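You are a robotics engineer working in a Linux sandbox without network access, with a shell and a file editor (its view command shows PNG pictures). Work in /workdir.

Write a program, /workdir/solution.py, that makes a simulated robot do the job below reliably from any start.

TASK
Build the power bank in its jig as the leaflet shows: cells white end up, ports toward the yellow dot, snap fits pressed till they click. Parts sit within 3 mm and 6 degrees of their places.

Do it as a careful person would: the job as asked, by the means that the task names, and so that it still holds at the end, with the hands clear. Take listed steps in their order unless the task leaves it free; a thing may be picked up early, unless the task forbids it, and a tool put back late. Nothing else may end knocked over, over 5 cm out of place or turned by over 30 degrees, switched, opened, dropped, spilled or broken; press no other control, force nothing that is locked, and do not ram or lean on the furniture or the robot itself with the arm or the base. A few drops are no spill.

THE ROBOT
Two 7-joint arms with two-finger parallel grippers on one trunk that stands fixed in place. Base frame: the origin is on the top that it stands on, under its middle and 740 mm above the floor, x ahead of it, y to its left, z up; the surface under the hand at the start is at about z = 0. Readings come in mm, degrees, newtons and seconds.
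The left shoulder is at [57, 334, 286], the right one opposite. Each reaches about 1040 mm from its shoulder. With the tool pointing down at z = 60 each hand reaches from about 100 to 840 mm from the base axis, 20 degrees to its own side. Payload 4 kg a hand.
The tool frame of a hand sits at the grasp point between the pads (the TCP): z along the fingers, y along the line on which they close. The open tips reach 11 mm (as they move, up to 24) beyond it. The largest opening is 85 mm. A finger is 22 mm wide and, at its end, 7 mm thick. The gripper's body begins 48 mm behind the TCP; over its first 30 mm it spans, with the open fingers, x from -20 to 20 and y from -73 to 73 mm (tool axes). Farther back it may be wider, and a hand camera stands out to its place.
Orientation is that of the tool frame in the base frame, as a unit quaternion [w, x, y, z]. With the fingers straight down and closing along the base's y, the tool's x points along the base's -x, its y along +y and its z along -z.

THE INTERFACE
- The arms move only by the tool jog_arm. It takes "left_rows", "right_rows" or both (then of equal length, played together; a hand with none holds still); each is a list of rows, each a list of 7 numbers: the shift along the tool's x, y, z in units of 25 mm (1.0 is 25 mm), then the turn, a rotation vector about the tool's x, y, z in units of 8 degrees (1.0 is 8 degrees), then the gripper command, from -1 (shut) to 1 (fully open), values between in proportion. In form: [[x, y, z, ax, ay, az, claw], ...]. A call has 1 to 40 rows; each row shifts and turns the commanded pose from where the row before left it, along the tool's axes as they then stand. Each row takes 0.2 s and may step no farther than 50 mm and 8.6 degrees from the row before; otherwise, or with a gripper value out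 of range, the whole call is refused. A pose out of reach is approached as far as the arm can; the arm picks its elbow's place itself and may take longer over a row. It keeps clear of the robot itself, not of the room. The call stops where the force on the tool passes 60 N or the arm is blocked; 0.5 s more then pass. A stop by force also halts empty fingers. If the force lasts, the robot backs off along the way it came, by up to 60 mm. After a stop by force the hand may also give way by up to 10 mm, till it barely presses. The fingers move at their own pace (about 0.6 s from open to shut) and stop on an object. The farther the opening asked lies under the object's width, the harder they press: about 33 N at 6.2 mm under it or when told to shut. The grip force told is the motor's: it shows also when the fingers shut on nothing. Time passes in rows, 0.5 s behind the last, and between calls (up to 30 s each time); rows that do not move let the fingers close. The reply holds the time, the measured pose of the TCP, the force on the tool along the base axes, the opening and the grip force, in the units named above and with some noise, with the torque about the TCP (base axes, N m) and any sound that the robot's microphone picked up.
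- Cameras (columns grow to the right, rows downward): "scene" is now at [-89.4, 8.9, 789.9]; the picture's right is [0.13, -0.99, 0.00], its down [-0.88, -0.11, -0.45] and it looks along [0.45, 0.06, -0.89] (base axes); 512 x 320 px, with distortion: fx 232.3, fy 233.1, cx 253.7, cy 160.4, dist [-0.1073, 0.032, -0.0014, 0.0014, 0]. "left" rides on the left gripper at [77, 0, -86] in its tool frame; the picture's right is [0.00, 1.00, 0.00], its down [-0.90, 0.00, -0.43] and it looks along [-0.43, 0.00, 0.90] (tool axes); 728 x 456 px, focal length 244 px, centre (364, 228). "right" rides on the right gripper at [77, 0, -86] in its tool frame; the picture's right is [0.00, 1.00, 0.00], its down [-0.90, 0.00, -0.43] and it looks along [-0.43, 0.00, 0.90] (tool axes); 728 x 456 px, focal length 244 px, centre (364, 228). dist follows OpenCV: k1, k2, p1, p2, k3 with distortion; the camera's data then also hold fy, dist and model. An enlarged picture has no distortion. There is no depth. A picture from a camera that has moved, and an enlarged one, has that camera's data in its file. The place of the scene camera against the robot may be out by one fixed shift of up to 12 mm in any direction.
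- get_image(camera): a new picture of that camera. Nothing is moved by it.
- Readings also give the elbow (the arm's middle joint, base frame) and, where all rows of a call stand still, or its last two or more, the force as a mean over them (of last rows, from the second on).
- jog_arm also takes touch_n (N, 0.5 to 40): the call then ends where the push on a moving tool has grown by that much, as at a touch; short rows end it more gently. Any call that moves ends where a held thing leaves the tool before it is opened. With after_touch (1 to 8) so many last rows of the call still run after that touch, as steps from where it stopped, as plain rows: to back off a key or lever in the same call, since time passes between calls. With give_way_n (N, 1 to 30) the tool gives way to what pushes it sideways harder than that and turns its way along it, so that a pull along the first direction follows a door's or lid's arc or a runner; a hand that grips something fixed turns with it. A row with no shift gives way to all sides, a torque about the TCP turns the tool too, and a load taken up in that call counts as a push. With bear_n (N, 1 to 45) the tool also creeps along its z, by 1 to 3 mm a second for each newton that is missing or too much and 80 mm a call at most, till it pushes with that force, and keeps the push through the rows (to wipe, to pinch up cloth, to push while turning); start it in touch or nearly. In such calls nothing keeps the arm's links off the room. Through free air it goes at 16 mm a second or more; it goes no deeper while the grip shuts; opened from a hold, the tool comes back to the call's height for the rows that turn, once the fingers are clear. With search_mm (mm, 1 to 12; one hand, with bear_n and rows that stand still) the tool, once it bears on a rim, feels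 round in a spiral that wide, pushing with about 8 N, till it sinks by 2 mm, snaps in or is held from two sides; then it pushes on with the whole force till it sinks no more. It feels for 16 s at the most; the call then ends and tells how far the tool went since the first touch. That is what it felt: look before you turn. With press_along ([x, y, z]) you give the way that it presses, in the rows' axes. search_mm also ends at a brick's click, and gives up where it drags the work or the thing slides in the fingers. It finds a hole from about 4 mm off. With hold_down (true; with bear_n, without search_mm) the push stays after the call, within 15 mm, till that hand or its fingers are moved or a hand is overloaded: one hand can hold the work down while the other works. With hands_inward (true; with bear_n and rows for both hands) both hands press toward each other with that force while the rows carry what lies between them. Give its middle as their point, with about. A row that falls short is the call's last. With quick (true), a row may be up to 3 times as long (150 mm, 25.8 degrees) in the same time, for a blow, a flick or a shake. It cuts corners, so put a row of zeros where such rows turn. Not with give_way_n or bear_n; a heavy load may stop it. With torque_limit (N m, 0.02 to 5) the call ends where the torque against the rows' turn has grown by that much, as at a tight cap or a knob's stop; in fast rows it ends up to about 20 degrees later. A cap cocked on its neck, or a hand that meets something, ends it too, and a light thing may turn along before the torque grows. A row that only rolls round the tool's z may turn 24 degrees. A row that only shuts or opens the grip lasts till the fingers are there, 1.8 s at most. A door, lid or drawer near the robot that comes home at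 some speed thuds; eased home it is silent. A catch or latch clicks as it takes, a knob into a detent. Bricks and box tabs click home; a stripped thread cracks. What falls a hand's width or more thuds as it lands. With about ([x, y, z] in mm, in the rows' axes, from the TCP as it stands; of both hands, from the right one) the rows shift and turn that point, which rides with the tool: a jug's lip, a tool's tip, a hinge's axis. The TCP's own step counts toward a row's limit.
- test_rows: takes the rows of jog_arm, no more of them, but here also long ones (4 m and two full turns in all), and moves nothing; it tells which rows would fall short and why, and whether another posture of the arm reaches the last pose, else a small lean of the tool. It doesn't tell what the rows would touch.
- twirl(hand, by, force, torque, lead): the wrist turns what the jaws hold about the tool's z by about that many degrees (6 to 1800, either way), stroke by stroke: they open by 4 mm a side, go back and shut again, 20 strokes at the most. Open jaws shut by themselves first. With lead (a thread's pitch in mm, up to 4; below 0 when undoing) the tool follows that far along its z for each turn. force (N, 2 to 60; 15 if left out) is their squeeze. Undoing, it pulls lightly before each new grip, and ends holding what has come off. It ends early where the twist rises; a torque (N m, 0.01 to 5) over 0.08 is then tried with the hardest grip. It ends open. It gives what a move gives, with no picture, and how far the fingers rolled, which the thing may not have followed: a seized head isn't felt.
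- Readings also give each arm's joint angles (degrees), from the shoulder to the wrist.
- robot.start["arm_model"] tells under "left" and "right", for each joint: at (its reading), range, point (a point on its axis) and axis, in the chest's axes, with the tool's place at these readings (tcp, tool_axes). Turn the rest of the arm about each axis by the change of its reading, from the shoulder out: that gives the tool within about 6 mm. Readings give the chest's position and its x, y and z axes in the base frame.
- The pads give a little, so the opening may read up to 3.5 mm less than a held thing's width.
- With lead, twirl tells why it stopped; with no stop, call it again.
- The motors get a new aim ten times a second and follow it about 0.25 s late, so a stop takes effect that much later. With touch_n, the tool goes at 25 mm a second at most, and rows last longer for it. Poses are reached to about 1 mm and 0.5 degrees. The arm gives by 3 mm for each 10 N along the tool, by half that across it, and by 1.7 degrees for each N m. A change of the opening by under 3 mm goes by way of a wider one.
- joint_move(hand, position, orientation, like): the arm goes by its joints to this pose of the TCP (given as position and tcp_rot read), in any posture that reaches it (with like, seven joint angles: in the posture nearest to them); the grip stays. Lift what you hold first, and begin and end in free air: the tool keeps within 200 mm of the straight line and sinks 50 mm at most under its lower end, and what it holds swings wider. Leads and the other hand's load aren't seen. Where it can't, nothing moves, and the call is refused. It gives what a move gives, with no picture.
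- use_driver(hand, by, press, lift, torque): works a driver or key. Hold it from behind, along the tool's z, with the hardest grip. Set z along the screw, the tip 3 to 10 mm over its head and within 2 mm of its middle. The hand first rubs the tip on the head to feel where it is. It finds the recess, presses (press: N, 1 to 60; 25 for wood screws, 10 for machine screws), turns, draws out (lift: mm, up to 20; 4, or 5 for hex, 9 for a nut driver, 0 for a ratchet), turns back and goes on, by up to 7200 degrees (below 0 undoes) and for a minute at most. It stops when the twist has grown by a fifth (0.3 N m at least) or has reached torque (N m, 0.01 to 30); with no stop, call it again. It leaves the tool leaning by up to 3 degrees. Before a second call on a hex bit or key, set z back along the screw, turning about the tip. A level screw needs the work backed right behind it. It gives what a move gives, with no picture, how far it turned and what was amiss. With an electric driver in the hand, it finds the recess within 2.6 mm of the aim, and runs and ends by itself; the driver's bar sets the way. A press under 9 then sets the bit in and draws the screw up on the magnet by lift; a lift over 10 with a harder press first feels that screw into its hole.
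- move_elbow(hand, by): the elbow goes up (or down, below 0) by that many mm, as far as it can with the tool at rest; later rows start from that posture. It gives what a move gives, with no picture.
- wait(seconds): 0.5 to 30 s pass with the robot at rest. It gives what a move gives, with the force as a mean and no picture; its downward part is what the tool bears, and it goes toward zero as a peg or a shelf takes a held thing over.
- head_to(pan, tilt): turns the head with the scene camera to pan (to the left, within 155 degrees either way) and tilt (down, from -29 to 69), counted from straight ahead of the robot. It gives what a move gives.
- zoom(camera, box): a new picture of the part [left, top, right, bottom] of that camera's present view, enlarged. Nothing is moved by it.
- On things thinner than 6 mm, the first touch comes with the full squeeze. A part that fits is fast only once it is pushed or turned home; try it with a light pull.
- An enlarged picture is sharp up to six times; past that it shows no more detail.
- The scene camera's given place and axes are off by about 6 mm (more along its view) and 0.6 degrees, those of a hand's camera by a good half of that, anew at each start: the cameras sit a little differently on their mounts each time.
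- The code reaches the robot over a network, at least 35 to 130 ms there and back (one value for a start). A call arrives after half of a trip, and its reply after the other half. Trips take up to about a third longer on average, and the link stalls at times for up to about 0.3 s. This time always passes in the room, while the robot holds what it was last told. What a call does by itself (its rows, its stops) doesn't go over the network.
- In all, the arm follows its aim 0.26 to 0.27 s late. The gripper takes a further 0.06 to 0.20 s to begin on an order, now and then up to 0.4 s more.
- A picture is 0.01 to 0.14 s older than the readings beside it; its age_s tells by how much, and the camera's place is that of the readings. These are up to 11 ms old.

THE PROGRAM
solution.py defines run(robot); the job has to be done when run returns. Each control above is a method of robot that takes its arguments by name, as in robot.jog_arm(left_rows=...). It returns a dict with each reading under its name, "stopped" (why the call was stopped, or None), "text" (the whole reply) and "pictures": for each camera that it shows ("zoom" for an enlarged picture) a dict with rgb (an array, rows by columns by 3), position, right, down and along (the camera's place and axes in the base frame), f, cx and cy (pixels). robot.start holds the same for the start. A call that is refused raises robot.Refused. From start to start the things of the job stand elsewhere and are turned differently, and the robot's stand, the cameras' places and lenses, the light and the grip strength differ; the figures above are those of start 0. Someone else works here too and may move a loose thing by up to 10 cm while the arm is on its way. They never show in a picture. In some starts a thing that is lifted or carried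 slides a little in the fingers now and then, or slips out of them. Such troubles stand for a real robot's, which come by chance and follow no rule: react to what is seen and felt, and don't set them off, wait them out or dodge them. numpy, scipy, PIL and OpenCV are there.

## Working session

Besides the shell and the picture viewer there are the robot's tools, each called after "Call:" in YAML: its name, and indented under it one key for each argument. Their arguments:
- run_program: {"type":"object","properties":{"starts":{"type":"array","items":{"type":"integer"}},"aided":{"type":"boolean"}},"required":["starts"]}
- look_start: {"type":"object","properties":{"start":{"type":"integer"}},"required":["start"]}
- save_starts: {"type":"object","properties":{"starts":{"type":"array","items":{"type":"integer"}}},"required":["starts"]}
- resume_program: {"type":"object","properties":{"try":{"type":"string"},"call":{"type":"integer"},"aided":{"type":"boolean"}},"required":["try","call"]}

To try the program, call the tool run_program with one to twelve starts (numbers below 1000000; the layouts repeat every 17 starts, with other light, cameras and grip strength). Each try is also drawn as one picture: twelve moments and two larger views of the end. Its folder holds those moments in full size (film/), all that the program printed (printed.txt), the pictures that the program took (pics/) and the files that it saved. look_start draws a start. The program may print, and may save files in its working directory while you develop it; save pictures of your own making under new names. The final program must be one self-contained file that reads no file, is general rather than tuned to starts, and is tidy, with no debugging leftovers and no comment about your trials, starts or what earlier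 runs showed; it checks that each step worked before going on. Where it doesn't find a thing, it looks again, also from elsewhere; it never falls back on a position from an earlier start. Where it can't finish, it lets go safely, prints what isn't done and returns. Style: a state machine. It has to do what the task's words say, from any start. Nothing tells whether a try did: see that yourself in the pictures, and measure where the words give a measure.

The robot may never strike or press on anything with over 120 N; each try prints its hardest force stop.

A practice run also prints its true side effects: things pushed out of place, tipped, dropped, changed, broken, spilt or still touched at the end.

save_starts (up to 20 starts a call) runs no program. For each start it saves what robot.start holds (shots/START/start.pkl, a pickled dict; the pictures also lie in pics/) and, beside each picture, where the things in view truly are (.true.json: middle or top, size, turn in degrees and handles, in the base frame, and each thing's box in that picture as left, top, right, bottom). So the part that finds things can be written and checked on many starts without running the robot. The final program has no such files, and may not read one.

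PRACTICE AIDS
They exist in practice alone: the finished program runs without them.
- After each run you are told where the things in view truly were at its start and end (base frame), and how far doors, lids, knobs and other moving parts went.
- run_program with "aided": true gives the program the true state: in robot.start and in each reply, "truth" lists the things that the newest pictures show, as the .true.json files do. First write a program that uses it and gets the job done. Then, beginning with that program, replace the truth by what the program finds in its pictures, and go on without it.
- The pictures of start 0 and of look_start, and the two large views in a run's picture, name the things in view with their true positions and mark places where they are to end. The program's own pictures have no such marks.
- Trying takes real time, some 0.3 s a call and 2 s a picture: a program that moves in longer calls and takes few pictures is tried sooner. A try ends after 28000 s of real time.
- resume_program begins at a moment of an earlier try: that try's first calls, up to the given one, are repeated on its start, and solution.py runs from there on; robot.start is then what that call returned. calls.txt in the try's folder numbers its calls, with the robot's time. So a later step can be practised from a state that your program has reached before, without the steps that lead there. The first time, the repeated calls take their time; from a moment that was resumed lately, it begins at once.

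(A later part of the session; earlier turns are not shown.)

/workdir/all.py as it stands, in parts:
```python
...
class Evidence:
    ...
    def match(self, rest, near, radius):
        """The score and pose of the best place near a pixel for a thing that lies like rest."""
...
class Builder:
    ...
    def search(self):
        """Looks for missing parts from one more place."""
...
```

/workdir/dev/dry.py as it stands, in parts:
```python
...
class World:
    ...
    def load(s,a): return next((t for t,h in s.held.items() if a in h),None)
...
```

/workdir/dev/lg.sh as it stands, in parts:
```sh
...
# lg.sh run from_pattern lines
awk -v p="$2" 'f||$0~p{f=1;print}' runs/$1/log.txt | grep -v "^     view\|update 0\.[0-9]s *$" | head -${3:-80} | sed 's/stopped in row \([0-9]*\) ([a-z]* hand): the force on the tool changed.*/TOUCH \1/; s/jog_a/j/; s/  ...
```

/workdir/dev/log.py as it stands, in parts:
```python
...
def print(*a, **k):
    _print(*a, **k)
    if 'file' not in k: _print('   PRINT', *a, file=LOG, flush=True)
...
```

View /workdir/runs/037_start148/film.png

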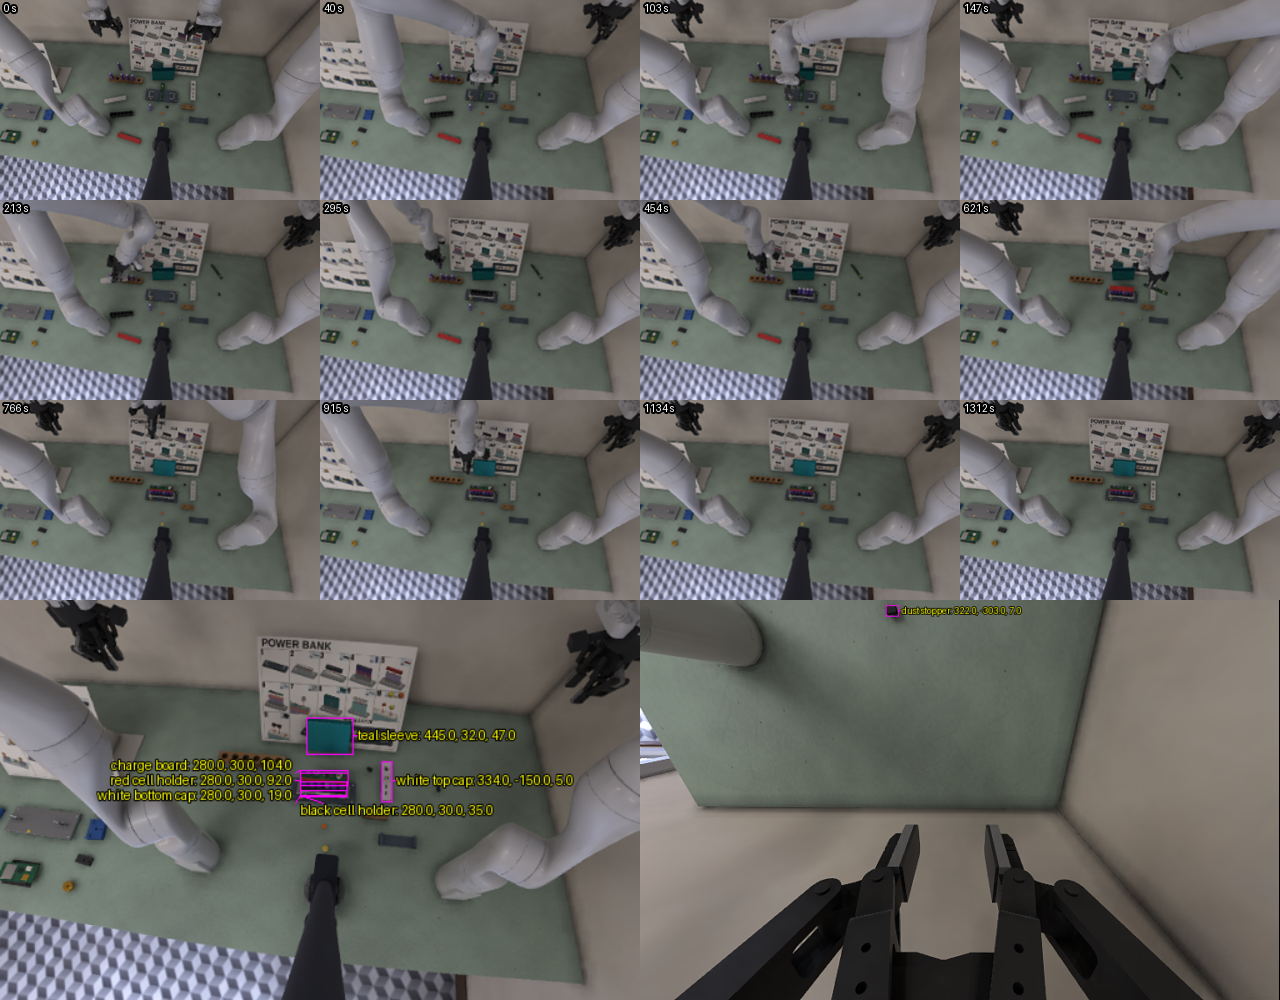

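```bash
cd /workdir; for r in 140 145 146 147 137 141 142; do echo "== $r"; awk '/^CARRY top cap/{f=1} /^ADVANCE top cap/{f=0} f' runs/037_start$r/log.txt | grep -v "view\|joint n=0.*Q" | tail -16| sed 's/stopped in row \([0-9]*\) ([a-z]* hand): the force on the tool changed.*/TOUCH \1/; s/jog_a/j/; s/  */ /g; s/ real=.*//; s/touch_n/t/; s/, .give_way_n.: 1//' | cut -c1-150; done
```

```text
== 140
 #415 617.2 r j n=1 [ 365.8 -402.6 62. ] w 27.7 F [ 0.2 -1. -0.9] 
 #420 623.6 r j n=1 [379.2 -70.6 154.9] w 27.7 F [-0.7 -0.2 -0.8] 
 held case 44 top cap moved [ 0.3 -0.46 0.52] [-0. -0.21 0.17] support 0.97 n 249 0.7s
 goal [379.78 -69.98 109.6 ] tool z 137.32
INSERT top cap@5 t=625
 #423 626.1 r j n=1 [380.7 -70.9 154.8] w 27.7 F [0.4 0.1 0. ] 
 #424 627.3 r j n=3 {'t': 4} [380.4 -70.7 142.5] w 27.7 F [ 1. 0. -0.7] 
 #425 629.1 r j n=8 {'t': 3} [380.7 -70.4 138. ] w 27.7 F [0.4 0.1 0. ] TOUCH 6
 #426 630.5 r j n=2 [380.7 -70.4 138. ] w 37.5 F [-0.1 -0.4 0.6] HEARD snap 
 #427 631.4 r j n=1 [380.5 -70.6 149.9] w 37.5 F [0.2 0. 0.6] 
PRESS top cap@5 t=631
 #428 632.8 r j n=2 [380.5 -70.6 149.7] w 0.1 F [ 0.2 -0.7 0. ] 
 #429 633.6 r j n=1 [380.3 -64.7 149.8] w 0.1 F [ 0.5 0.1 -0.2] 
 #430 636.2 r j n=16 {'t': 2} [379.8 -63.5 144.7] w 0.1 F [ 0.3 -1.1 1. ] TOUCH 10
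 #431 638.0 r j n=6 {'bear_n': 12} [379.8 -63.2 144.6] w 0.1 F [-0.8 -0.6 11.6] 
 press home z 144.70 ['snap']
== 145
 #485 724.9 l j n=2 [158.2 137.7 103.3] w 27.8 F [-0.5 -0.2 -0.3] 
 #491 732.2 l j n=2 [379.6 200.1 156.7] w 27.8 F [ 0. 0.1 -0.6] 
 held case 52 top cap moved [-0.15 -0.26 0.2 ] [-0. -0.09 0.09] support 0.99 n 260 0.8s
 goal [379.79 230.05 108.1 ] tool z 137.85
INSERT top cap@5 t=733
 #494 735.1 l j n=1 [379.8 199.8 157.3] w 27.8 F [-0.5 -0.7 0.1] 
 #495 736.3 l j n=3 {'t': 4} [379.1 199.6 143.2] w 27.8 F [ 0.1 0.5 -0.3] 
 #496 738.3 l j n=8 {'t': 3} [379.6 199.8 138.9] w 27.8 F [0.6 0.6 0.4] TOUCH 7
 #497 739.5 l j n=2 [379.6 199.8 138.9] w 37.2 F [ 0.3 -0.2 -0.7] 
 #498 740.3 l j n=1 [379.5 200. 150.6] w 37.2 F [ 0. -0.8 0.4] 
PRESS top cap@5 t=740
 #499 741.8 l j n=2 [379.6 199.9 150.7] w 0.0 F [0. 0. 0.1] 
 #500 742.8 l j n=2 [380.3 234.8 148.9] w 0.0 F [-0.4 0.5 0.3] 
 #502 746.0 l j n=16 {'t': 2} [379.9 235.7 143.3] w 0.0 F [-0.7 -0.4 0.5] HEARD snap TOUCH 9
 #503 747.9 l j n=6 {'bear_n': 12} [379.7 235.8 143.2] w 0.0 F [-0.1 -0.2 11.8] 
 press home z 143.30 ['snap']
== 146
 #463 713.3 r j n=1 [ 371.4 -534.1 61.7] w 27.4 F [ 0.6 0.1 -0.3] 
 #469 723.9 r j n=1 [ 380.1 -169.2 154.1] w 27.4 F [-0.2 -1.1 0. ] 
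 held case 45 top cap moved [ 0.37 0.14 -0.3 ] [ 0. -0.27 0.05] support 0.97 n 248 0.6s
 goal [ 379.96 -169.82 108.1 ] tool z 135.79
INSERT top cap@5 t=725
 #472 726.7 r j n=1 [ 380.1 -169.3 154. ] w 27.4 F [ 0.4 -0.1 0. ] 
 #473 728.0 r j n=3 {'t': 4} [ 380.4 -170. 141.8] w 27.4 F [-0.2 0. 0.3] 
 #474 730.1 r j n=8 {'t': 3} [ 379.8 -169.3 137.3] w 27.4 F [-0.4 -0.4 0.8] TOUCH 7
 #475 731.5 r j n=2 [ 379.8 -169.3 137.3] w 37.6 F [1.5 0. 0.2] 
 #476 732.4 r j n=1 [ 379.7 -169.6 148.1] w 37.6 F [ 1.5 -0.3 0. ] 
PRESS top cap@5 t=732
 #477 733.9 r j n=2 [ 379.8 -169.3 148.2] w 0.2 F [-0.2 0.4 0.1] 
 #478 734.7 r j n=1 [ 380.4 -162.9 149.2] w 0.2 F [-1.2 0.3 0.3] 
 #480 738.2 r j n=16 {'t': 2} [ 380.1 -163.6 143.3] w 0.2 F [-0.4 -0.2 0. ] HEARD snap TOUCH 10
 #481 740.2 r j n=6 {'bear_n': 12} [ 380. -163.3 143.2] w 0.2 F [-1.7 0.4 13. ] 
 press home z 143.30 ['snap']
== 147
 #400 592.0 r j n=2 [ 170.4 -462.1 131.8] w 27.6 F [-0.1 -0.8 0.2] 
 #406 599.6 r j n=3 [ 379.7 -175.9 165.7] w 27.6 F [ 0.1 -1. -0.1] 
 held case 44 top cap moved [-0.75 0.23 0.42] [-0. -0.1 -0.08] support 0.96 n 258 1.1s
 goal [ 380.08 -169.86 108.1 ] tool z 137.99
INSERT top cap@5 t=601
 #409 602.6 r j n=1 [ 379.9 -176. 166.1] w 27.6 F [0.6 0.4 0.2] 
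 #410 604.2 r j n=5 {'t': 4} [ 379.9 -176.1 144.1] w 27.6 F [-0.1 0.3 -0.2] 
 #411 606.1 r j n=8 {'t': 3} [ 380.3 -177.1 139.2] w 27.6 F [-1.1 -0.5 0.9] TOUCH 7
 #412 607.4 r j n=2 [ 380.2 -177.1 139.1] w 37.4 F [-0.1 -0.2 0.4] 
 #413 608.2 r j n=1 [ 380.2 -177.3 150.9] w 37.4 F [-0.2 -0.3 -0.4] 
PRESS top cap@5 t=608
 #414 609.6 r j n=2 [ 380.1 -177.2 150. ] w 0.0 F [-0.1 -0.7 -0.4] 
 #415 611.1 r j n=4 [ 379.5 -163.8 148.1] w 0.0 F [ 0.1 0.4 -0.2] 
 #416 613.6 r j n=16 {'t': 2} [ 380.4 -164. 143.6] w 0.0 F [-0.4 0.9 -0.1] HEARD snap TOUCH 10
 #417 615.4 r j n=6 {'bear_n': 12} [ 380.4 -163.7 143.5] w 0.0 F [-1.3 -0.4 10.7] 
 press home z 143.60 ['snap']
== 137
 #474 695.0 l j n=1 [ 184.3 -112.8 62.6] w 27.6 F [ 0. -0.5 -1.1] 
 #479 705.4 l j n=1 [380.4 30.6 153.6] w 27.6 F [ 1.1 0.9 -0.4] 
 held case 46 top cap moved [0.21 0.05 1.36] [-0. 0.05 -0.05] support 0.99 n 249 0.7s
 goal [380.1 30.08 108.1 ] tool z 137.26
INSERT top cap@5 t=706
 #482 708.0 l j n=1 [380.5 30.5 153.7] w 27.6 F [0.9 1.2 0. ] 
 #483 709.2 l j n=3 {'t': 4} [380.5 30.8 143.8] w 27.6 F [ 0.4 -0.1 -0.3] 
 #484 711.0 l j n=9 {'t': 3} [380.6 30.6 138.2] w 27.6 F [-0.5 0. 1.1] TOUCH 6
 #485 712.2 l j n=2 [380.1 30.7 138. ] w 37.0 F [ 0.1 0. -0.4] 
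 #486 713.0 l j n=1 [379.9 30.2 148.1] w 37.0 F [0.5 0.4 1.1] 
PRESS top cap@5 t=713
 #487 714.4 l j n=2 [380. 30.3 148.1] w 0.0 F [ 0.1 -0.7 -0.3] 
 #488 715.2 l j n=1 [380. 35.3 147.8] w 0.0 F [-0.4 0.5 1.1] 
 #489 717.8 l j n=16 {'t': 2} [380.1 35.8 143.4] w 0.0 F [0.5 0. 0.8] TOUCH 10
 #490 719.6 l j n=6 {'bear_n': 20} [380. 35.8 141.9] w 0.0 F [-1.5 2.1 19. ] HEARD snap 
 press home z 141.90 ['snap']
== 141
 #448 653.3 r j n=1 [ 385.8 -323.5 62.5] w 27.6 F [ 0.4 0.5 -0.9] 
 #454 659.9 r j n=1 [380.1 60.1 154.2] w 27.6 F [-0.3 0.6 -1.2] 
 held case 47 top cap moved [-0.72 -0.13 0.35] [ 0. -0.32 -0.11] support 0.99 n 230 0.4s
 goal [380.03 30.23 108.1 ] tool z 135.86
INSERT top cap@5 t=661
 #457 662.1 r j n=1 [380. 60.4 153.6] w 27.6 F [ 0.1 -0.2 -0.4] 
 #458 663.3 r j n=3 {'t': 4} [380.3 60.3 141.8] w 27.6 F [-0.2 0.1 0.3] 
 #459 665.1 r j n=8 {'t': 3} [380.2 60.5 136.8] w 27.6 F [-0.2 0.6 0.8] TOUCH 6
 #460 666.5 r j n=2 [380.3 61.4 136.7] w 37.2 F [-0.3 -0.5 0.7] 
 #461 667.2 r j n=1 [380.2 61.1 148.4] w 37.2 F [-0.2 -0.5 0.8] 
PRESS top cap@5 t=667
 #462 668.6 r j n=2 [380.2 61.1 148.3] w 0.1 F [ 0.7 0.6 -0.7] 
 #463 669.3 r j n=1 [380.7 37.2 148.1] w 0.1 F [0.3 0.4 0. ] 
 #464 671.9 r j n=16 {'t': 2} [380.7 36.1 143.4] w 0.1 F [-0.5 0. 0.5] TOUCH 10
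 #465 673.7 r j n=6 {'bear_n': 20} [380.7 36.4 142.2] w 0.1 F [-0.5 -1.9 18.3] HEARD snap 
 press home z 141.90 ['snap']
== 142
 #453 665.6 r j n=1 [ 339.6 -456.1 61.4] w 27.6 F [0.2 0. 0.2] 
 #459 674.9 r j n=1 [379.7 -40.4 153.7] w 27.6 F [-0.4 0.1 -0.2] 
 held case 46 top cap moved [ 0.01 -0.11 -0.03] [ 0. 0.1 -0.03] support 0.98 n 210 0.4s
 goal [379.72 -70.02 108.1 ] tool z 135.90
INSERT top cap@5 t=676
 #462 677.2 r j n=1 [379.8 -40.3 154.1] w 27.6 F [-0.1 0.1 -1. ] 
 #463 678.4 r j n=3 {'t': 4} [379.8 -40.2 141.3] w 27.6 F [ 0. -0.5 -0.6] 
 #465 681.2 r j n=8 {'t': 3} [379.5 -40.1 137.1] w 27.6 F [1.5 0.7 0.4] TOUCH 7
 #466 682.6 r j n=2 [379.5 -40.1 137.1] w 37.2 F [-0.9 -0.3 -0.6] 
 #467 683.4 r j n=1 [380.4 -39.5 147.9] w 37.2 F [0.7 0.1 0.6] 
PRESS top cap@5 t=683
 #468 684.8 r j n=2 [380.4 -39.5 147.8] w 0.0 F [-0.2 -0.5 0.1] 
 #469 685.6 r j n=1 [378.9 -64.9 149.2] w 0.0 F [-0.1 -0.2 -0.5] 
 #471 689.1 r j n=16 {'t': 2} [379.3 -64.3 143.3] w 0.0 F [0.5 0.5 0.3] TOUCH 10
 #472 690.9 r j n=6 {'bear_n': 20} [380. -63.5 142.1] w 0.0 F [-1.2 -1. 19.6] HEARD snap 
 press home z 141.90 ['snap']
```

```bash
cd /workdir; for r in 037_start140 035_start126 037_start139 037_start141 037_start142; do echo "== $r"; awk '/^CARRY bottom cap/{f=1} /^ADVANCE bottom cap/{f=0} f' runs/$r/log.txt | grep -v "view\|joint n=0.*Q" | tail -15| sed 's/stopped in row \([0-9]*\) ([a-z]* hand): the force on the tool changed.*/TOUCH \1/; s/jog_a/j/; s/  */ /g; s/ real=.*//; s/touch_n/t/; s/, .give_way_n.: 1//' | cut -c1-150; done
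```

```text
== 037_start140
 held case 6 bottom cap moved [0.64 0.08 0.5 ] [-0. 0.01 -0.05] support 0.96 n 252 0.9s
 goal [379.78 -69.98 12. ] tool z 37.90
INSERT bottom cap@17 t=136
 #67 138.0 l j n=1 [381.6 -69.9 58.4] w 27.7 F [0.1 0.4 0.2] 
 #69 140.1 l j n=3 {'t': 4} [379.5 -68.8 45.9] w 27.7 F [-0.7 0.1 0.3] 
 #71 142.6 l j n=10 {'t': 3} [379.9 -69.9 41.3] w 27.7 F [ 0.1 -0.3 -0.5] TOUCH 6
 #72 144.8 l j n=8 {'bear_n': 7} [380.1 -69.8 38.4] w 27.7 F [-0.3 1.1 6.7] 
 #74 147.0 l j n=2 [380. -69.8 38.5] w 36.7 F [ 0. 0.8 -0.1] HEARD snap 
 #75 147.8 l j n=1 [380.7 -69.3 55.7] w 36.7 F [-0.5 0.7 0.7] 
PRESS bottom cap@17 t=148
 #76 149.1 l j n=2 [379.7 -69.3 55.6] w 0.1 F [ 0.5 0. -0.1] 
 #77 149.9 l j n=1 [380.2 -69.6 51.8] w 0.1 F [ 0.4 -0.8 -0.5] 
 #78 152.4 l j n=16 {'t': 2} [379.8 -70.7 47.3] w 0.1 F [0.7 0. 0.9] TOUCH 10
 #79 154.2 l j n=6 {'bear_n': 12} [379.7 -70.6 47. ] w 0.1 F [ 0.3 0.4 11.4] 
 press home z 47.30 ['snap']
== 035_start126
 held case 13 bottom cap moved [ 0.21 -0.39 0.41] [-0. -0.03 0.14] support 0.97 n 252 0.7s
 goal [379.79 -69.73 12. ] tool z 37.81
INSERT bottom cap@17 t=237
 #147 238.7 r j n=1 [379.7 -69.4 57.9] w 27.6 F [ 0.6 -0.4 -0.2] 
 #148 239.9 r j n=3 {'t': 4} [379.8 -69.8 45.4] w 27.6 F [ 0.3 -0.2 -1.4] 
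 #149 241.7 r j n=10 {'t': 3} [380.1 -70. 40.9] w 27.6 F [ 0.2 -0.3 -0.1] TOUCH 6
 #150 243.9 r j n=8 {'bear_n': 7} [380.1 -70. 38.5] w 27.6 F [ 0. -0.4 6.2] 
 #152 246.0 r j n=2 [380. -70. 38.5] w 37.0 F [ 0.3 0.8 -0.5] HEARD snap 
 #153 246.8 r j n=1 [380.5 -70.6 57.3] w 37.0 F [-0.2 -0.2 -1. ] 
PRESS bottom cap@17 t=247
 #154 248.2 r j n=2 [380.2 -70.5 57. ] w 0.0 F [ 0.8 0.2 -0.1] 
 #155 249.1 r j n=1 [379. -69.3 52.4] w 0.0 F [-0.3 -0.2 0.2] 
 #156 251.7 r j n=16 {'t': 2} [379.5 -69.9 46.9] w 0.0 F [ 0.9 -0.5 0.7] TOUCH 10
 #157 253.5 r j n=6 {'bear_n': 12} [379.4 -70. 46.6] w 0.0 F [-1.7 -0.1 13.1] 
 press home z 46.90 ['snap']
== 037_start139
 #103 185.8 r j n=5 [380.2 100.9 62.3] w 27.6 F [ 0.4 -0.6 0.1] 
 held case 13 bottom cap moved [-0.61 0.41 2.59] [-0. 0.49 0.29] support 0.96 n 231 0.6s
 goal [380.23 130.12 12. ] tool z 39.13
INSERT bottom cap@17 t=187
 #106 188.3 r j n=1 [380.1 100.9 62.7] w 27.6 F [-0.1 -0.1 -0.9] 
 #107 189.7 r j n=4 {'t': 4} [380.2 101.5 46.8] w 27.6 F [ 0.1 -0.3 -0.2] 
 #108 192.0 r j n=10 {'t': 3} [380.2 100.9 40.1] w 27.6 F [-0.5 0.1 0.6] TOUCH 9
 #109 193.3 r j n=2 [380.2 100.9 40.1] w 37.7 F [-0.2 0. 0.6] 
 #110 194.1 r j n=1 [380.1 100.6 58.4] w 37.7 F [0. 0. 0.4] 
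PRESS bottom cap@17 t=194
 #111 195.5 r j n=2 [380.1 100.7 58.3] w 0.1 F [-0.6 -0.3 0.7] 
 #112 196.5 r j n=2 [380.4 129.5 52.5] w 0.1 F [ 0.2 0. -0.9] 
 #113 199.6 r j n=16 {'t': 2} [380.3 130.2 47.2] w 0.1 F [0. 0.1 1.5] TOUCH 12
 #114 201.3 r j n=6 {'bear_n': 24} [380.1 130.4 45.5] w 0.1 F [-0.2 -2. 21.9] HEARD snap 
 press home z 45.80 ['snap']
== 037_start141
 held case 6 bottom cap moved [ 1.49 -0.2 5.01] [ 0. 1.81 -0.11] support 0.97 n 261 3.5s
 goal [380.03 30.23 12. ] tool z 44.36
INSERT bottom cap@17 t=129
 #66 130.4 r j n=1 [379.7 38.6 69.6] w 27.2 F [ 0.4 -1.1 -0.5] 
 #67 131.8 r j n=4 {'t': 4} [380.2 38.2 52.4] w 27.2 F [ 0.2 -1. -0.4] 
 #68 133.4 r j n=13 {'t': 3} [380.5 38.9 48.1] w 27.2 F [ 0.7 -0.8 -0.6] TOUCH 5
 #69 135.6 r j n=8 {'bear_n': 7} [379.9 36.8 44.6] w 27.2 F [0. 4.4 5.1] 
 #71 137.5 r j n=2 [379.9 36.8 44.7] w 36.5 F [-1.2 0.1 0. ] 
 #72 138.3 r j n=1 [379.5 36.5 58.8] w 36.5 F [-0.2 0.8 -0.4] 
PRESS bottom cap@17 t=138
 #73 139.6 r j n=2 [379.5 36.5 58.9] w 0.0 F [ 0. -0.3 -0.1] 
 #74 141.1 r j n=4 [379.6 29.9 51.8] w 0.0 F [-0.2 -0.1 0.4] 
 #75 143.8 r j n=16 {'t': 2} [380.8 30. 47.3] w 0.0 F [-0.1 -0.6 0.7] TOUCH 11
 #76 145.6 r j n=6 {'bear_n': 24} [380.6 30.1 45.5] w 0.0 F [-1.4 -1.6 23.9] HEARD snap 
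 press home z 45.80 ['snap']
== 037_start142
 #81 154.5 r j n=3 [380.5 -39.2 57.6] w 27.7 F [-0.5 -0.9 0.2] 
 held case 9 bottom cap moved [ 0.45 -0.14 0.37] [ 0. -0.23 0.1 ] support 1.00 n 209 0.5s
 goal [379.72 -70.02 12. ] tool z 38.01
INSERT bottom cap@17 t=156
 #84 157.0 r j n=1 [380.2 -40.7 57.8] w 27.7 F [-0.2 -0.3 0.2] 
 #85 158.2 r j n=3 {'t': 4} [379.6 -40.2 46.2] w 27.7 F [ 0.5 -0.1 -0.1] 
 #86 160.2 r j n=10 {'t': 3} [379.8 -40.8 39. ] w 27.7 F [-0.4 -0.2 0.6] TOUCH 7
 #87 161.5 r j n=2 [379.8 -40.9 39. ] w 36.8 F [-0.2 0.6 0.7] 
 #88 162.3 r j n=1 [380.2 -41.5 56.4] w 36.8 F [-0.1 0.4 0.3] 
PRESS bottom cap@17 t=162
 #89 163.7 r j n=2 [380.2 -41.5 56.3] w 0.0 F [0.5 0.3 0.2] 
 #90 164.7 r j n=2 [379.5 -70.2 50.9] w 0.0 F [ 0.1 -0.7 -0.3] 
 #91 167.4 r j n=16 {'t': 2} [380.1 -70.2 47.2] w 0.0 F [-0.2 1. -0.1] TOUCH 11
 #92 169.2 r j n=6 {'bear_n': 24} [380.6 -70.2 45.7] w 0.0 F [-0.7 -1. 22.8] HEARD snap 
 press home z 45.80 ['snap']
```

```bash
cd /workdir; grep -h RAMP runs/*/printed.txt | sort | cut -c1-120; cat > dev/x.py <<'E'
import glob,re,collections
C=collections.defaultdict(list)
for f in sorted(glob.glob('/workdir/runs/03[3-7]*/log.txt')):
    st=None
    for l in open(f):
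        m=re.match(r'([A-Z_]+) (.*)@',l)
        if m: st,kind=m.groups()
        if 'HEARD' in l and 'snap' in l:
            o=re.search(r"\{'(\w+)': ([\d.]+)",l)
            C[(kind,st,o.groups() if o else 'plain')].append(f.split('start')[1][:3])
for k in sorted(C,key=str): print(k,len(C[k]),C[k] if len(C[k])<9 else '')
E
python3 dev/x.py; python3 -c "
import json;d=json.load(open('/workdir/shots/0/pics/000_scene.true.json'));print(str(d)[:1500])" 2>&1 | head; ls shots/0 shots/0/pics
```

```text
RAMP bottom cap felt 1.2 force 20 now 0.1 ['snap']
RAMP bottom cap felt 1.4 force 20 now 0.0 ['snap']
RAMP bottom cap felt 1.4 force 20 now 0.2 ['snap']
RAMP bottom cap felt 1.4 force 20 now 0.2 ['snap']
RAMP bottom cap felt 1.4 force 20 now 0.3 ['snap']
RAMP bottom cap felt 1.4 force 20 now 0.3 ['snap']
RAMP bottom cap felt 3.0 force 24 now 2.2 []
RAMP button felt -0.3 force 0 now -0.3 ['snap']
RAMP dust stopper felt 0.6 force 0 now 0.6 ['snap']
RAMP dust stopper felt 1.2 force 4 now 0.1 ['snap']
RAMP sleeve felt 1.1 force 4 now -0.1 ['snap']
RAMP top cap felt 1.4 force 24 now 1.3 ['snap', 'pop', 'snap', 'pop', 'pop', 'snap', 'snap', 'pop']
RAMP top cap felt 1.5 force 0 now 1.5 ['snap']
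RAMP top cap felt 1.5 force 20 now 0.2 ['snap']
RAMP top cap felt 1.5 force 20 now 0.4 ['snap']
RAMP top cap felt 1.5 force 6 now 1.5 ['snap']
RAMP torch lens felt -0.2 force 0 now -0.2 ['snap']
('black cell holder', 'INSERT', ('touch_n', '3')) 34 
('black cell holder', 'PRESS', ('bear_n', '18')) 4 ['129', '133', '138', '146']
('bottom cap', 'INSERT', 'plain') 2 ['126', '140']
('bottom cap', 'PRESS', ('bear_n', '20')) 6 ['109', '112', '113', '114', '115', '116']
('bottom cap', 'PRESS', ('bear_n', '24')) 30 
('button', 'INSERT', ('touch_n', '3')) 26 
('button', 'PRESS', ('touch_n', '2')) 6 ['112', '121', '122', '125', '138', '141']
('charge board', 'INSERT', ('touch_n', '3')) 36 
('dust stopper', 'INSERT', 'plain') 1 ['139']
('dust stopper', 'INSERT', ('bear_n', '7')) 14 
('dust stopper', 'INSERT', ('touch_n', '3')) 36 
('dust stopper', 'PRESS', ('bear_n', '12')) 1 ['146']
('dust stopper', 'PRESS', ('bear_n', '4')) 1 ['113']
('dust stopper', 'PRESS', ('touch_n', '2')) 13 
('sleeve', 'INSERT', ('bear_n', '7')) 2 ['124', '136']
('sleeve', 'INSERT', ('touch_n', '3')) 26 
('sleeve', 'PRESS', ('bear_n', '20')) 3 ['132', '137', '138']
('sleeve', 'PRESS', ('bear_n', '4')) 1 ['114']
('sleeve', 'PRESS', ('touch_n', '2')) 2 ['118', '144']
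('top cap', 'INSERT', 'plain') 3 ['129', '134', '140']
('top cap', 'PRESS', 'plain') 9 
('top cap', 'PRESS', ('bear_n', '20')) 24 
('top cap', 'PRESS', ('bear_n', '8')) 2 ['109', '114']
('top cap', 'PRESS', ('touch_n', '1.5')) 1 ['113']
('top cap', 'PRESS', ('touch_n', '2')) 6 ['109', '124', '135', '145', '146', '147']
('torch lens', 'INSERT', ('touch_n', '3')) 29 
('torch lens', 'PRESS', ('touch_n', '2')) 3 ['112', '135', '145']
('torch reflector', 'INSERT', ('touch_n', '3')) 35 
{'time_s': 0.0, 'things': [{'name': 'purple cell', 'centre': [404.0, 247.0, 33.0], 'size': [18.0, 18.0, 66.0], 'yaw': -111.0, 'tilt': 0, 'foot_top_z': [0.0, 66.0], 'box': [203, 127, 210, 139]}, {'name': 'purple cell', 'centre': [404.0, 328.0, 33.0], 'size': [18.0, 18.0, 66.0], 'yaw': -48.0, 'tilt': 0, 'foot_top_z': [0.0, 66.0], 'box': [182, 124, 191, 138]}, {'name': 'purple cell', 'centre': [460.0, 272.0, 37.0], 'size': [18.0, 18.0, 66.0], 'yaw': 16.0, 'tilt': 0, 'foot_top_z': [4.0, 70.0], 'box': [199, 114, 206, 124]}, {'name': 'purple cell', 'centre': [460.0, 239.0, 37.0], 'size': [18.0, 18.0, 66.0], 'yaw': 69.0, 'tilt': 0, 'foot_top_z': [4.0, 70.0], 'box': [208, 115, 214, 125]}, {'name': 'purple cell', 'centre': [460.0, 206.0, 37.0], 'size': [18.0, 18.0, 66.0], 'yaw': 122.0, 'tilt': 0, 'foot_top_z': [4.0, 70.0], 'box': [216, 115, 222, 127]}, {'name': 'purple cell', 'centre': [450.0, -8.0, 33.0], 'size': [18.0, 18.0, 66.0], 'yaw': -141.0, 'tilt': 0, 'foot_top_z': [0.0, 66.0], 'box': [270, 124, 275, 137]}, {'name': 'red cell holder', 'centre': [523.0, 441.0, 9.0], 'size': [125.0, 23.0, 18.0], 'yaw': -44.0, 'tilt': 0, 'foot_top_z': [0.0, 19.0], 'box': [155, 99, 183, 119]}, {'name': 'white bottom cap', 'centre': [138.0, 230.0, 7.0], 'size': [130.0, 28.0, 14.0], 'yaw': -8.0, 'tilt': 0, 'foot_top_z':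 [0.0, 14.0], 'box': [186, 183, 207, 220]}, {'name': 'black cell holder', 'centre': [236.0, 77.0, 13.0], 'size': [125.0, 23.0, 25.0], 'yaw': 146.0, 'tilt': 0, 'foot_top_z': [0.0, 25.0
shots/0:
pics
start.pkl

shots/0/pics:
000_left.json
000_left.png
000_left.true.json
000_right.json
000_right.png
000_right.true.json
000_scene.json
000_scene.png
000_scene.true.json
```

```bash
cd /workdir; cat src/d_fit.py; sed -n 1,275p src/e_find.py; sed -n 6,40p dev/dv.py
```

```text
# ------------------------------------------------------------------ fitting shapes to edges

def visible_edges(kind, T, view, cover=()):
    """The edges of a thing at pose T that a view shows; cover lists (prisms, pose) in the way."""
    eye = apply(inv(T), view.eye)
    points, directions = map(np.concatenate, zip(*[p.edges(eye) for p in kind.prisms]))
    seen = view.inside(view.project(apply(T, points)), 4)
    for solid in kind.solids:
        seen &= ~solid.hides(points, eye, -0.35)
    for prisms, place, margin in [(view.hand, view.tool, 0.7), *[(p, at, 0.3) for p, at in cover]]:
        back = inv(place)
        local, local_eye = apply(back @ T, points), apply(back, view.eye)
        for solid in prisms:
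            seen &= ~solid.hides(local, local_eye, margin)
    return points[seen], directions[seen]


def edge_pixels(points, directions, T, view):
    """Pixel places of edge points, the edges' normals in the picture, and mm per pixel."""
    world = apply(T, points)
    pixels = view.project(world)
    along = view.project(apply(T, points + 0.1 * directions)) - pixels
    along /= np.linalg.norm(along, axis=1, keepdims=True) + 1e-9
    return pixels, np.c_[-along[:, 1], along[:, 0]], view.pixel_size(world)


def find_edges(view, pixels, normals, scale, reach):
    """The way along each normal to the likeliest edge (pixels), and that edge's strength."""
    span = max(reach / np.median(scale), 1.0)
    steps = np.arange(-int(4 * span) - 3, int(4 * span) + 4) * 0.5
    line = pixels[:, None] + steps[:, None] * normals[:, None]
    aside = np.c_[normals[:, 1], -normals[:, 0]][:, None] * 1.5
    tone = view.tone(0.8)
    profile = (sample(tone, line - aside) + sample(tone, line) + sample(tone, line + aside)) / 3
    slope = np.linalg.norm(profile[:, 2:] - profile[:, :-2], axis=2)
    left, here, right = slope[:, :-2], slope[:, 1:-1], slope[:, 2:]
    steps = steps[2:-2]
    merit = np.sqrt(here) * (here >= left) * (here > right) * np.exp(-0.5 * (steps / span) ** 2)
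    best = np.arange(len(pixels)), merit.argmax(1)
    curve = np.minimum(left[best] - 2 * here[best] + right[best], -1e-6)
    offset = steps[best[1]] + np.clip(0.25 * (left[best] - right[best]) / curve, -0.25, 0.25)
    return offset, here[best] * (merit[best] > 0)


def edge_weights(strength):
    return np.clip(strength / 0.3 - 0.15, 0, 1)


@dataclass
class Fit:
    pose: np.ndarray
    support: float      # share of the expected edges that were found in their places
    count: int          # number of edge points in view


def fit_edges(kind, T, views, freedom, frame=None, cover=(), reaches=(2.0, 1.4, 1.0, 0.7, 0.5, 0.4)):
    """Refines the pose T.  freedom holds how far it may shift and turn about each axis of frame."""
    if frame is None:
        frame = flat(*apply(T, kind.middle), heading(kind.lengthwise(T)))
    freedom = np.asarray(freedom, float)
    free = np.flatnonzero(freedom)
    local, step = inv(frame) @ T, np.zeros(6)
    support, count = 0.0, 0
    for reach in reaches:
        now = frame @ twist(step) @ local
        nudged = [frame @ twist(step + 0.05 * np.eye(6)[k]) @ local for k in free]
        rows, misses, weights, slack = [], [], [], []
        for view in views:
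            points, directions = visible_edges(kind, now, view, cover)
            if len(points) < 4:
                continue
            pixels, normals, scale = edge_pixels(points, directions, now, view)
            offset, strength = find_edges(view, pixels, normals, scale, reach)
            rows.append(np.stack([((view.project(apply(N, points)) - pixels) * normals).sum(1) * scale / 0.05
                                  for N in nudged], 1))
            misses.append(offset * scale)
            weights.append(edge_weights(strength))
            slack.append(np.maximum(0.45, 0.8 * scale))
        if not rows:
            return Fit(T, 0.0, 0)
        J, miss, weight, slack = map(np.concatenate, (rows, misses, weights, slack))
        prior = 0.5 / freedom[free] ** 2
        change = np.zeros(len(free))
        for _ in range(5):
            w = weight / (1 + ((miss - J @ change) / np.maximum(0.5 * reach, 0.5 * slack)) ** 2) ** 2
            change = np.linalg.solve(J.T @ (J * w[:, None]) + np.diag(prior), J.T @ (w * miss) - prior * step[free])
        step[free] += change
        support = float(np.mean(np.minimum(2 * weight, 1) * (abs(miss - J @ change) < slack)))
        count = len(miss)
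    return Fit(frame @ twist(step) @ local, support, count)


def hole_support(kind, T, views, cover):
    """How well views bear out a thing's holes, which tell best which side is up; a half if none shows."""
    holes = copy(kind)
    holes.prisms = [prism for prism in kind.prisms if prism.hole]
    fit = holes.prisms and fit_edges(holes, T, views, (1, 1, 0, 0, 0, 0), cover=cover, reaches=(0.7, 0.4))
    return fit.support if fit and fit.count > 15 else 0.5


def scan_edges(kind, poses, view, blur, cover=()):
    """How well the picture's edges bear out each of many poses near the first."""
    points, directions = visible_edges(kind, poses[0], view, cover)
    if len(points) < 4:
        return np.zeros(len(poses))
    _, normals, scale = edge_pixels(points, directions, poses[0], view)
    sigma = max(round(blur / np.median(scale), 1), 0.8)
    tone = view.tone(sigma)
    pixels = view.project(np.einsum("kij,nj->kni", poses[:, :3, :3], points) + poses[:, None, :3, 3])
    step = sample(tone, pixels + sigma * normals) - sample(tone, pixels - sigma * normals)
    return np.tanh(np.linalg.norm(step, axis=2) / 1.2).mean(1)


def calibrate(views, jig, cover=()):
    """Finds the jig's pose and each camera's error on its mount from views of the jig by hand."""
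    sides = list(views)
    unknown = np.zeros(3 + 6 * len(sides))
    seen = []
    for side in sides:
        for view in views[side]:
            seen.append((sides.index(side), view, fit_jig(view, jig, cover)))
    seen = [(k, view, fit.pose) for k, view, fit in seen if fit.support > 0.4]
    marks = np.array([(x, y, PLATE_TOP) for x in (-80, 0, 80) for y in (-28, 28)], float)
    targets = [view.project(apply(T, marks)) for _, view, T in seen]

    def misses(values):
        T = jig @ flat(values[0], values[1], 0, values[2])
        out = [values[3:] * np.tile([0.01] * 3 + [0.1] * 3, len(sides))]
        for (k, view, _), target in zip(seen, targets):
            view.remount(values[3 + 6 * k:9 + 6 * k])
            world = apply(T, marks)
            out.append(((view.project(world) - target) * view.pixel_size(world)[:, None]).ravel())
        return np.concatenate(out)

    result = least_squares(misses, unknown, loss="soft_l1", f_scale=0.3)
    values = result.x
    misses(values)
    errors = {side: values[3 + 6 * k:9 + 6 * k] + CLOSE_RANGE_TRIM for k, side in enumerate(sides)}
    used = min(sum(k == i for k, _, _ in seen) for i in range(len(sides)))
    return jig @ flat(values[0], values[1], 0, values[2]), errors, used, float(np.sqrt(np.mean(result.fun ** 2)))


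def fit_jig(view, jig, cover=()):
    """The jig's pose as one view of an uncalibrated camera shows it."""
    for xy, z, yaw, blur in ((around(18, 2), [0], [0], 1.8), (around(3, 1), around(8, 4), around(2, 1), 0.8)):
        poses = spread(jig, list(product(xy, xy, z, [0], [0], yaw)), jig)
        jig = poses[scan_edges(JIG, poses, view, blur, cover).argmax()]
    return fit_edges(JIG, jig, [view], (9, 9, 9, 1, 1, 3), cover=cover)


# ------------------------------------------------------------------ finding things by outline

def resting(kind, tilt, level=0.0):
    """The pose of a thing turned by tilt that lies on a level, its middle over the origin."""
    T = tilt @ shift(*-kind.middle)
    return shift(z=level - apply(T, kind.corners)[:, 2].min()) @ T


def reversed_pose(kind, T):
    """The thing turned half round about the vertical through its middle."""
    middle = shift(*apply(T, kind.middle))
    return middle @ turn("z", 180) @ inv(middle) @ T


class Evidence:
    """How each pixel of a view speaks for or against a kind of thing.

    A score is 1 where the whole outline has the kind's colours and nothing around it has.
    """
    UNSEEN = 0.4

    def __init__(self, kind, view, taken):
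        self.kind, self.view = kind, view
        mask, ground = view.mask(*kind.colours) & ~taken, view.mask(*GROUND) & ~view.hand_mask
        holes, _ = ndimage.label(~mask)
        areas = np.bincount(holes.ravel())
        bare = np.bincount(holes.ravel(), ground.ravel()) > 0.5 * areas
        small = areas * view.pixel_size(view.on_level(view.size / 2, 0)) ** 2 < 450
        self.own = (mask | (small & (~bare | kind.long))[holes]) & ~view.hand_mask
        blurred_rim = (cv2.dilate(self.own.astype(np.uint8), np.ones((3, 3))) > 0) & ~view.mask("mat")
        merit = np.select([self.own, blurred_rim, ground, taken], [1, 0.7, -0.2 if kind.glossy else -1, self.UNSEEN])
        self.merit = merit.astype(np.float32) - self.UNSEEN

    def _window(self, near, radius, size):
        """The part of the picture around a pixel, no finer than the kind needs."""
        kind = self.kind
        zoom = min(2.0, size / (0.55 if kind.small else 1.6))
        reach = radius + 0.65 * np.linalg.norm(kind.size) / size + 8 / zoom
        corner, side = np.floor(near - reach), int(2 * reach * zoom) + 2
        warp = np.float32(np.c_[zoom * np.eye(2), (0.5 - corner) * zoom - 0.5])
        return corner, zoom, [cv2.warpAffine(image.astype(np.float32), warp, (side, side))
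                              for image in (self.merit, self.own)]

    def match(self, rest, near, radius):
        """The score and pose of the best place near a pixel for a thing that lies like rest."""
        kind, view, height = self.kind, self.view, apply(rest, self.kind.middle)[2]
        size = max(float(view.pixel_size(view.on_level(near, height))), 0.02)
        corner, zoom, (merit, own) = self._window(near, radius, size)
        rim = int(np.clip(4 * zoom / size, 3, 6))
        spill = 1.3 if kind.small else 0.8

        def place(yaw, pixel, radius):
            x, y, _ = view.on_level(pixel, height)
            polygons = [(p - pixel) * zoom for p in view.outlines(kind.solids, flat(x, y, 0, yaw) @ rest)]
            anchor = np.ceil(-np.concatenate(polygons).min(0).clip(max=0)) + rim + 1
            shape = (np.concatenate(polygons).max(0).clip(min=0) + anchor + rim + 2).astype(int)
            low, high = ((pixel - corner + way * radius) * zoom + way + 0.5 for way in (-1, 1))
            low, high = np.clip([low, high + 1], 0, len(own)).astype(int)
            if shape.max() > 2 * len(own) or (high <= low).any():
                return -1.0, yaw, pixel
            fine = paint(np.zeros(4 * shape[::-1], np.uint8), [4 * (p + anchor + 0.5) for p in polygons])
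            body = cv2.resize(fine.astype(np.float32), tuple(shape), interpolation=cv2.INTER_AREA)
            ring = cv2.dilate(body, np.ones((2 * rim + 1,) * 2)) - cv2.dilate(body, np.ones((3, 3)))
            options = dict(anchor=tuple(anchor.astype(int)), borderType=cv2.BORDER_CONSTANT)
            score = (cv2.filter2D(merit, -1, body / body.sum(), **options)
                     - cv2.filter2D(own, -1, spill * ring / ring.sum(), **options))
            _, value, _, at = cv2.minMaxLoc(score[low[1]:high[1], low[0]:high[0]])
            return value + self.UNSEEN, yaw, (low + at + 0.5) / zoom + corner

        round_on_top = not kind.symmetry and abs(rest[2, 2]) > 0.9
        step = 20 if kind.small else 7.5
        yaws = [0] if round_on_top else np.arange(0, 360 if kind is STOPPER else 180, step)
        _, yaw, pixel = max((place(yaw, near, radius) for yaw in yaws), key=itemgetter(0))
        yaws = [0] if round_on_top else yaw + step * np.linspace(-0.8, 0.8, 9)
        score, yaw, pixel = max((place(yaw, pixel, 8 / size) for yaw in yaws), key=itemgetter(0))
        x, y, _ = view.on_level(pixel, height)
        return score, flat(x, y, 0, yaw) @ rest

    def rate(self, thing):
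        """The score of a thing just where it is."""
        body = self.view.covered(thing.kind.solids, thing.pose)
        ring = self.view.covered(thing.kind.solids, thing.pose, 2 + 2 / self.view.scale_at(thing.middle)) & ~body
        return self.UNSEEN + self.merit[body].mean() - self.own[ring].mean() if body.any() and ring.any() else 0.0


def best_thing(kinds, view, taken, near, radius, level):
    """The likeliest thing of these kinds near a pixel.  Upright is tried first."""
    evidence, found = {kind: Evidence(kind, view, taken) for kind in kinds}, []
    for tumbled in (False, True):
        for kind in kinds:
            for tilt in kind.tumbled if tumbled else (UPRIGHT,):
                score, T = evidence[kind].match(resting(kind, tilt, level), near, radius)
                for T in (T, reversed_pose(kind, T))[:1 + bool(kind.spots)]:
                    found.append(Thing(kind, T, score * (0.6 + 0.4 * spot_share(kind, T, view)) - 0.08 * tumbled))
        best = max(found, key=attrgetter("score"))
        if best.score > 0.68:
            break
    return best


def spot_share(kind, T, view):
    """The share of a thing's telltale spots that have their colours; a half if none can be seen."""
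    if not kind.spots:
        return 1.0
    height = apply(inv(T), view.eye)[2]
    spots = [spot for spot in kind.spots if (height > spot[2] + 10 if spot[2] else height < -10)]
    if kind is REFLECTOR and abs(T[2, 2]) < 0.7:      # on its side, its ends mirror the mat
        return 0.7
    if not spots:
        return 0.5
    patch = np.array([(0, 0, 0), (1, 1, 0), (1, -1, 0), (-1, 1, 0), (-1, -1, 0)])
    shaded = {("white",): PALE} if T[2, 2] < 0.7 else {}
    seen, right = np.sum([view.shows(apply(T, place + patch), shaded.get(colours, colours))
                          for *place, colours in spots], (0, 2))
    return right / seen if seen else 0.5


def patches(mask, view, height, areas, allowed=None):
    """The patches of a mask within a range of areas, largest first, each with its middle and radius."""
    _, index, stats, _ = cv2.connectedComponentsWithStats(mask.astype(np.uint8))
    found = []
    for k in 1 + np.argsort(-stats[1:, 4])[:200]:
        left, top, width, tall, area = stats[k]
        middle = np.array([left + width / 2, top + tall / 2])
        place = view.on_level(middle, height)
        if areas[0] < area * view.pixel_size(place) ** 2 < areas[1] and (allowed is None or allowed(place)):
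            found.append((index == k, middle, max(width, tall) / 2))
    return found


def claim(thing, view):
    """The pixels that a thing accounts for.  Other things may lie on the jig and the fixtures."""
    kind, scale = thing.kind, view.scale_at(thing.middle)
    if view.pixel_size(thing.corners).max() <= 0:
        return np.zeros_like(view.hand_mask)
    inside = view.covered(kind.solids, thing.pose, min(2 / scale + 1, 30))
    if kind is LEAFLET:
        margin = view.covered(kind.solids, thing.pose, min(10 / scale, 40))
        return view.covered(kind.solids, thing.pose) | margin & view.mask(*PALE, "black")
    if kind is JIG:
        return inside & view.mask("slate") | view.covered(kind.prisms[1:], thing.pose, min(5 / scale, 40))
    if kind in FIXTURES:
        coloured = cv2.dilate(view.mask(*kind.colours).astype(np.uint8), np.ones((5, 5))) > 0
        return inside & coloured & ~view.mask(*CELL.colours)
    return inside


def claims(things, view):
    return np.logical_or.reduce([view.hand_mask] + [claim(thing, view) for thing in things])


def find_things(view, taken, allowed, kinds, level):
    """The things of some like kinds that a view shows at allowed places outside the taken pixels, lying on a level."""
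    kind, found = kinds[0], []
    short, medium, long = np.sort(kind.size)
    areas = (0.15 * long * short, (9 if long > 40 else 3.5) * long * medium)
    height = level + kind.middle[2]
    seeds = view.mask(*kind.colours)
    if kind is CELL:      # from above it shows as a thin ring
        seeds, areas = ndimage.binary_fill_holes(seeds), (0.4 * short ** 2, areas[1])
    thin = np.ones((int(np.clip(2.5 / view.scale_at(view.on_level(view.size / 2, level)), 2, 12)),) * 2, np.uint8)
    seeds = cv2.morphologyEx((seeds & ~taken).astype(np.uint8), cv2.MORPH_OPEN, thin)
    queue = patches(seeds, view, height, areas, allowed)[:12]
    while queue:
        patch, middle, radius = queue.pop(0)
        if (patch & ~taken).sum() < 0.3 * patch.sum():
            continue
        thing = best_thing(kinds, view, taken, middle, radius, level)
        pixels = claim(thing, view)
        if thing.score > 0.5 and (pixels & patch & ~taken).sum() > 0.15 * patch.sum():
            found.append(thing)
            taken = taken | pixels
            if kind in (CELL, REFLECTOR):
                queue += patches(patch & ~taken, view, height, areas, allowed)
    return found


def bare_share(thing, view):
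    """The share of a thing's outline where the view shows the bare ground; None if it is not in view."""
    if view.shows(thing.surface[::3], ())[0].mean() < 0.35:
        return None
    inside = view.covered(thing.kind.solids, thing.pose) & ~view.hand_mask
    return (inside & view.mask(*GROUND)).sum() / max(inside.sum(), 1)


def find_jig(view):
    """The jig's rough pose in a view as a thing, or None."""
    evidence = Evidence(JIG, view, ~view.mask(*JIG.colours, *GROUND, "black") | view.hand_mask)
    x, y, z, colours = JIG.spots[0]
    near_dot = [(x + dx, y + dy, z) for dx, dy in product(around(6, 2), repeat=2)]
    found = []
    for _, middle, radius in patches(view.mask("slate") & ~view.hand_mask, view, 10, (1500, 20000),
                                     lambda place: np.linalg.norm(place) < 900)[:5]:
        score, T = evidence.match(UPRIGHT, middle, 1.5 * radius)
        for T in (T, reversed_pose(JIG, T)):
            if score > 0.7 and view.shows(apply(T, near_dot), colours)[1].mean() > 0.1:
                found.append(Thing(JIG, T, score))
    return max(found, key=attrgetter("score"), default=None)


def find_leaflet(views, jig):
    """The leaflet that stands behind the jig, by the pale margin along its foot and sides."""
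    easel = LEAFLET.solids[0]
    along, heights = np.linspace(-0.47, 0.47, 16) * easel.width, np.linspace(10, 110, 8)

    def border(inset):
        foot = [(easel.lean * inset, y, inset) if inset > 0 else (inset, y, 0) for y in along]
        return np.array(foot + [(easel.lean * z, side * (easel.width / 2 - inset), z)
                                for z in heights for side in (1, -1)])

    best, score = shift(*jig[:2, 3] + (180, 0)), 0.0
    for steps in ((around(100, 5), around(150, 10), around(8, 2)), (around(6, 2), around(10, 2), around(2, 0.5))):
        poses = spread(best, [(x, y, 0, 0, 0, yaw) for x, y, yaw in product(*steps)], best)
        seen, right = 20.0, 0.0
        for points, colours in ((border(5), PALE), (border(-6), GROUND)):
            world = np.einsum("kij,nj->kni", poses[:, :3, :3], points) + poses[:, None, :3, 3]
            for view in views:
                counts = np.sum(view.shows(world, colours), 2)
                seen, right = seen + counts[0], right + counts[1]
        best, score = poses[(right / seen).argmax()], (right / seen).max()
    return Thing(LEAFLET, best, score)


# ------------------------------------------------------------------ measuring from close by

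def measure(thing, views, others, fallen=False):
    """The thing with its pose as views from two places show it.  One that has fallen may lie on another."""
    near = [other for other in others if other.kind not in (LEAFLET, PILLAR) and thing.distance_to(other) < 80]
    guesses, eye = [thing], views[0].eye
    for level in {round(other.top) for other in near if fallen and other.top < 30 and thing.distance_to(other) < 3}:
        if level > thing.level + 4:
            rise = (eye - thing.middle) * (level - thing.level) / (eye - thing.middle)[2]
            guesses.append(replace(thing, pose=shift(*rise) @ thing.pose))
    return max((measure_on_level(guess, views, near, fallen) for guess in guesses),
               key=lambda found: found.score - 0.1 * (found.level > thing.level + 4))


def measure_on_level(thing, views, near, fallen):
    """Measures a thing that lies about as high as was thought, any way up."""
    kind = thing.kind
    views = sorted(views, key=lambda view: -round(thing.hidden_share(view.eye, near) * 3))
    view = views[-1]
    cover = [(other.kind.solids, other.pose) for other in near if other.top > thing.top + 3 or kind is CELL]
    propped = kind not in FIXTURES and any(thing.distance_to(other) < 3 for other in near)
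    masking = [other for other in near if other.top > thing.top + 3 or other.kind in FIXTURES
               or other.top > thing.level + 3 and kind.resembles(other.kind)]
    evidence = Evidence(kind, view, claims([other for other in masking if other.score > 0.7], view))

    def fitted(guess):
        fit = fit_resting(kind, guess, views, cover, propped)
        found = Thing(kind, fit.pose, examined=True)
        spots = max(spot_share(kind, fit.pose, view) for view in views)
        found.score = (fit.support + evidence.rate(found)) / 2 * (0.5 + 0.5 * spots)
        if fallen and not kind.small:
            found.score += 0.3 * (hole_support(kind, fit.pose, views, cover) - 0.6)
        return found

    def merit(found):
        as_known = thing.examined and not thing.upright and found.pose[:3, 2] @ thing.pose[:3, 2] > 0.7
        return found.score + (0.05 * kind.small if fallen or kind is STOPPER else 0.2) * found.upright + 0.15 * as_known

    found = [fitted(thing.pose)]
    for tilt in (UPRIGHT, *kind.tumbled):
        _, T = evidence.match(resting(kind, tilt, thing.level), view.project(thing.middle),
                              (16 if fallen else 10) / view.scale_at(thing.middle))
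        two_ways = kind.symmetry == 360 or not kind.long and abs(T[2, 2]) < 0.9
        found += [fitted(T) for T in (T, reversed_pose(kind, T))[:1 + two_ways]]
        if two_ways and kind.small and fallen:
            found.append(fitted(fit_any_heading(kind, T, views, cover)))
        best = max(found, key=merit)
        if best.upright and not fallen and best.score > (0.8 if kind is STOPPER else 0.65):
            break
    return best


PAL=np.array([(110,150,110),(70,100,70),(255,255,255),(170,170,170),(0,0,0),(70,90,200),(160,0,220),(230,0,0),(0,200,200),(0,100,0),(255,255,0),(255,140,0),(140,90,40)],np.uint8)
def grid(ims,c,fn='/tmp/m.png',sc=1):
    ims=[np.ascontiguousarray(i) for i in ims]
    h=max(i.shape[0] for i in ims);w=max(i.shape[1] for i in ims)
    ims=[cv2.copyMakeBorder(i,0,h-i.shape[0],0,w-i.shape[1],0) for i in ims]
    while len(ims)%c: ims.append(ims[0]*0)
    o=np.vstack([np.hstack(ims[i:i+c]) for i in range(0,len(ims),c)])[...,::-1]
    cv2.imwrite(fn,cv2.resize(o,None,fx=sc,fy=sc,interpolation=cv2.INTER_AREA) if sc!=1 else o)

def draw(im,kind,T,v,col=(255,0,0),cover=()):
    P,D=visible_edges(kind,T,v,cover)
    for u,w in v.project(apply(T,P)): cv2.circle(im,(int((u-.5)*8),int((w-.5)*8)),6,col,-1,cv2.LINE_AA,3)
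    return im
def img(v,g=.75): return ((v.rgb/255)**g*255).astype(np.uint8).copy()
```

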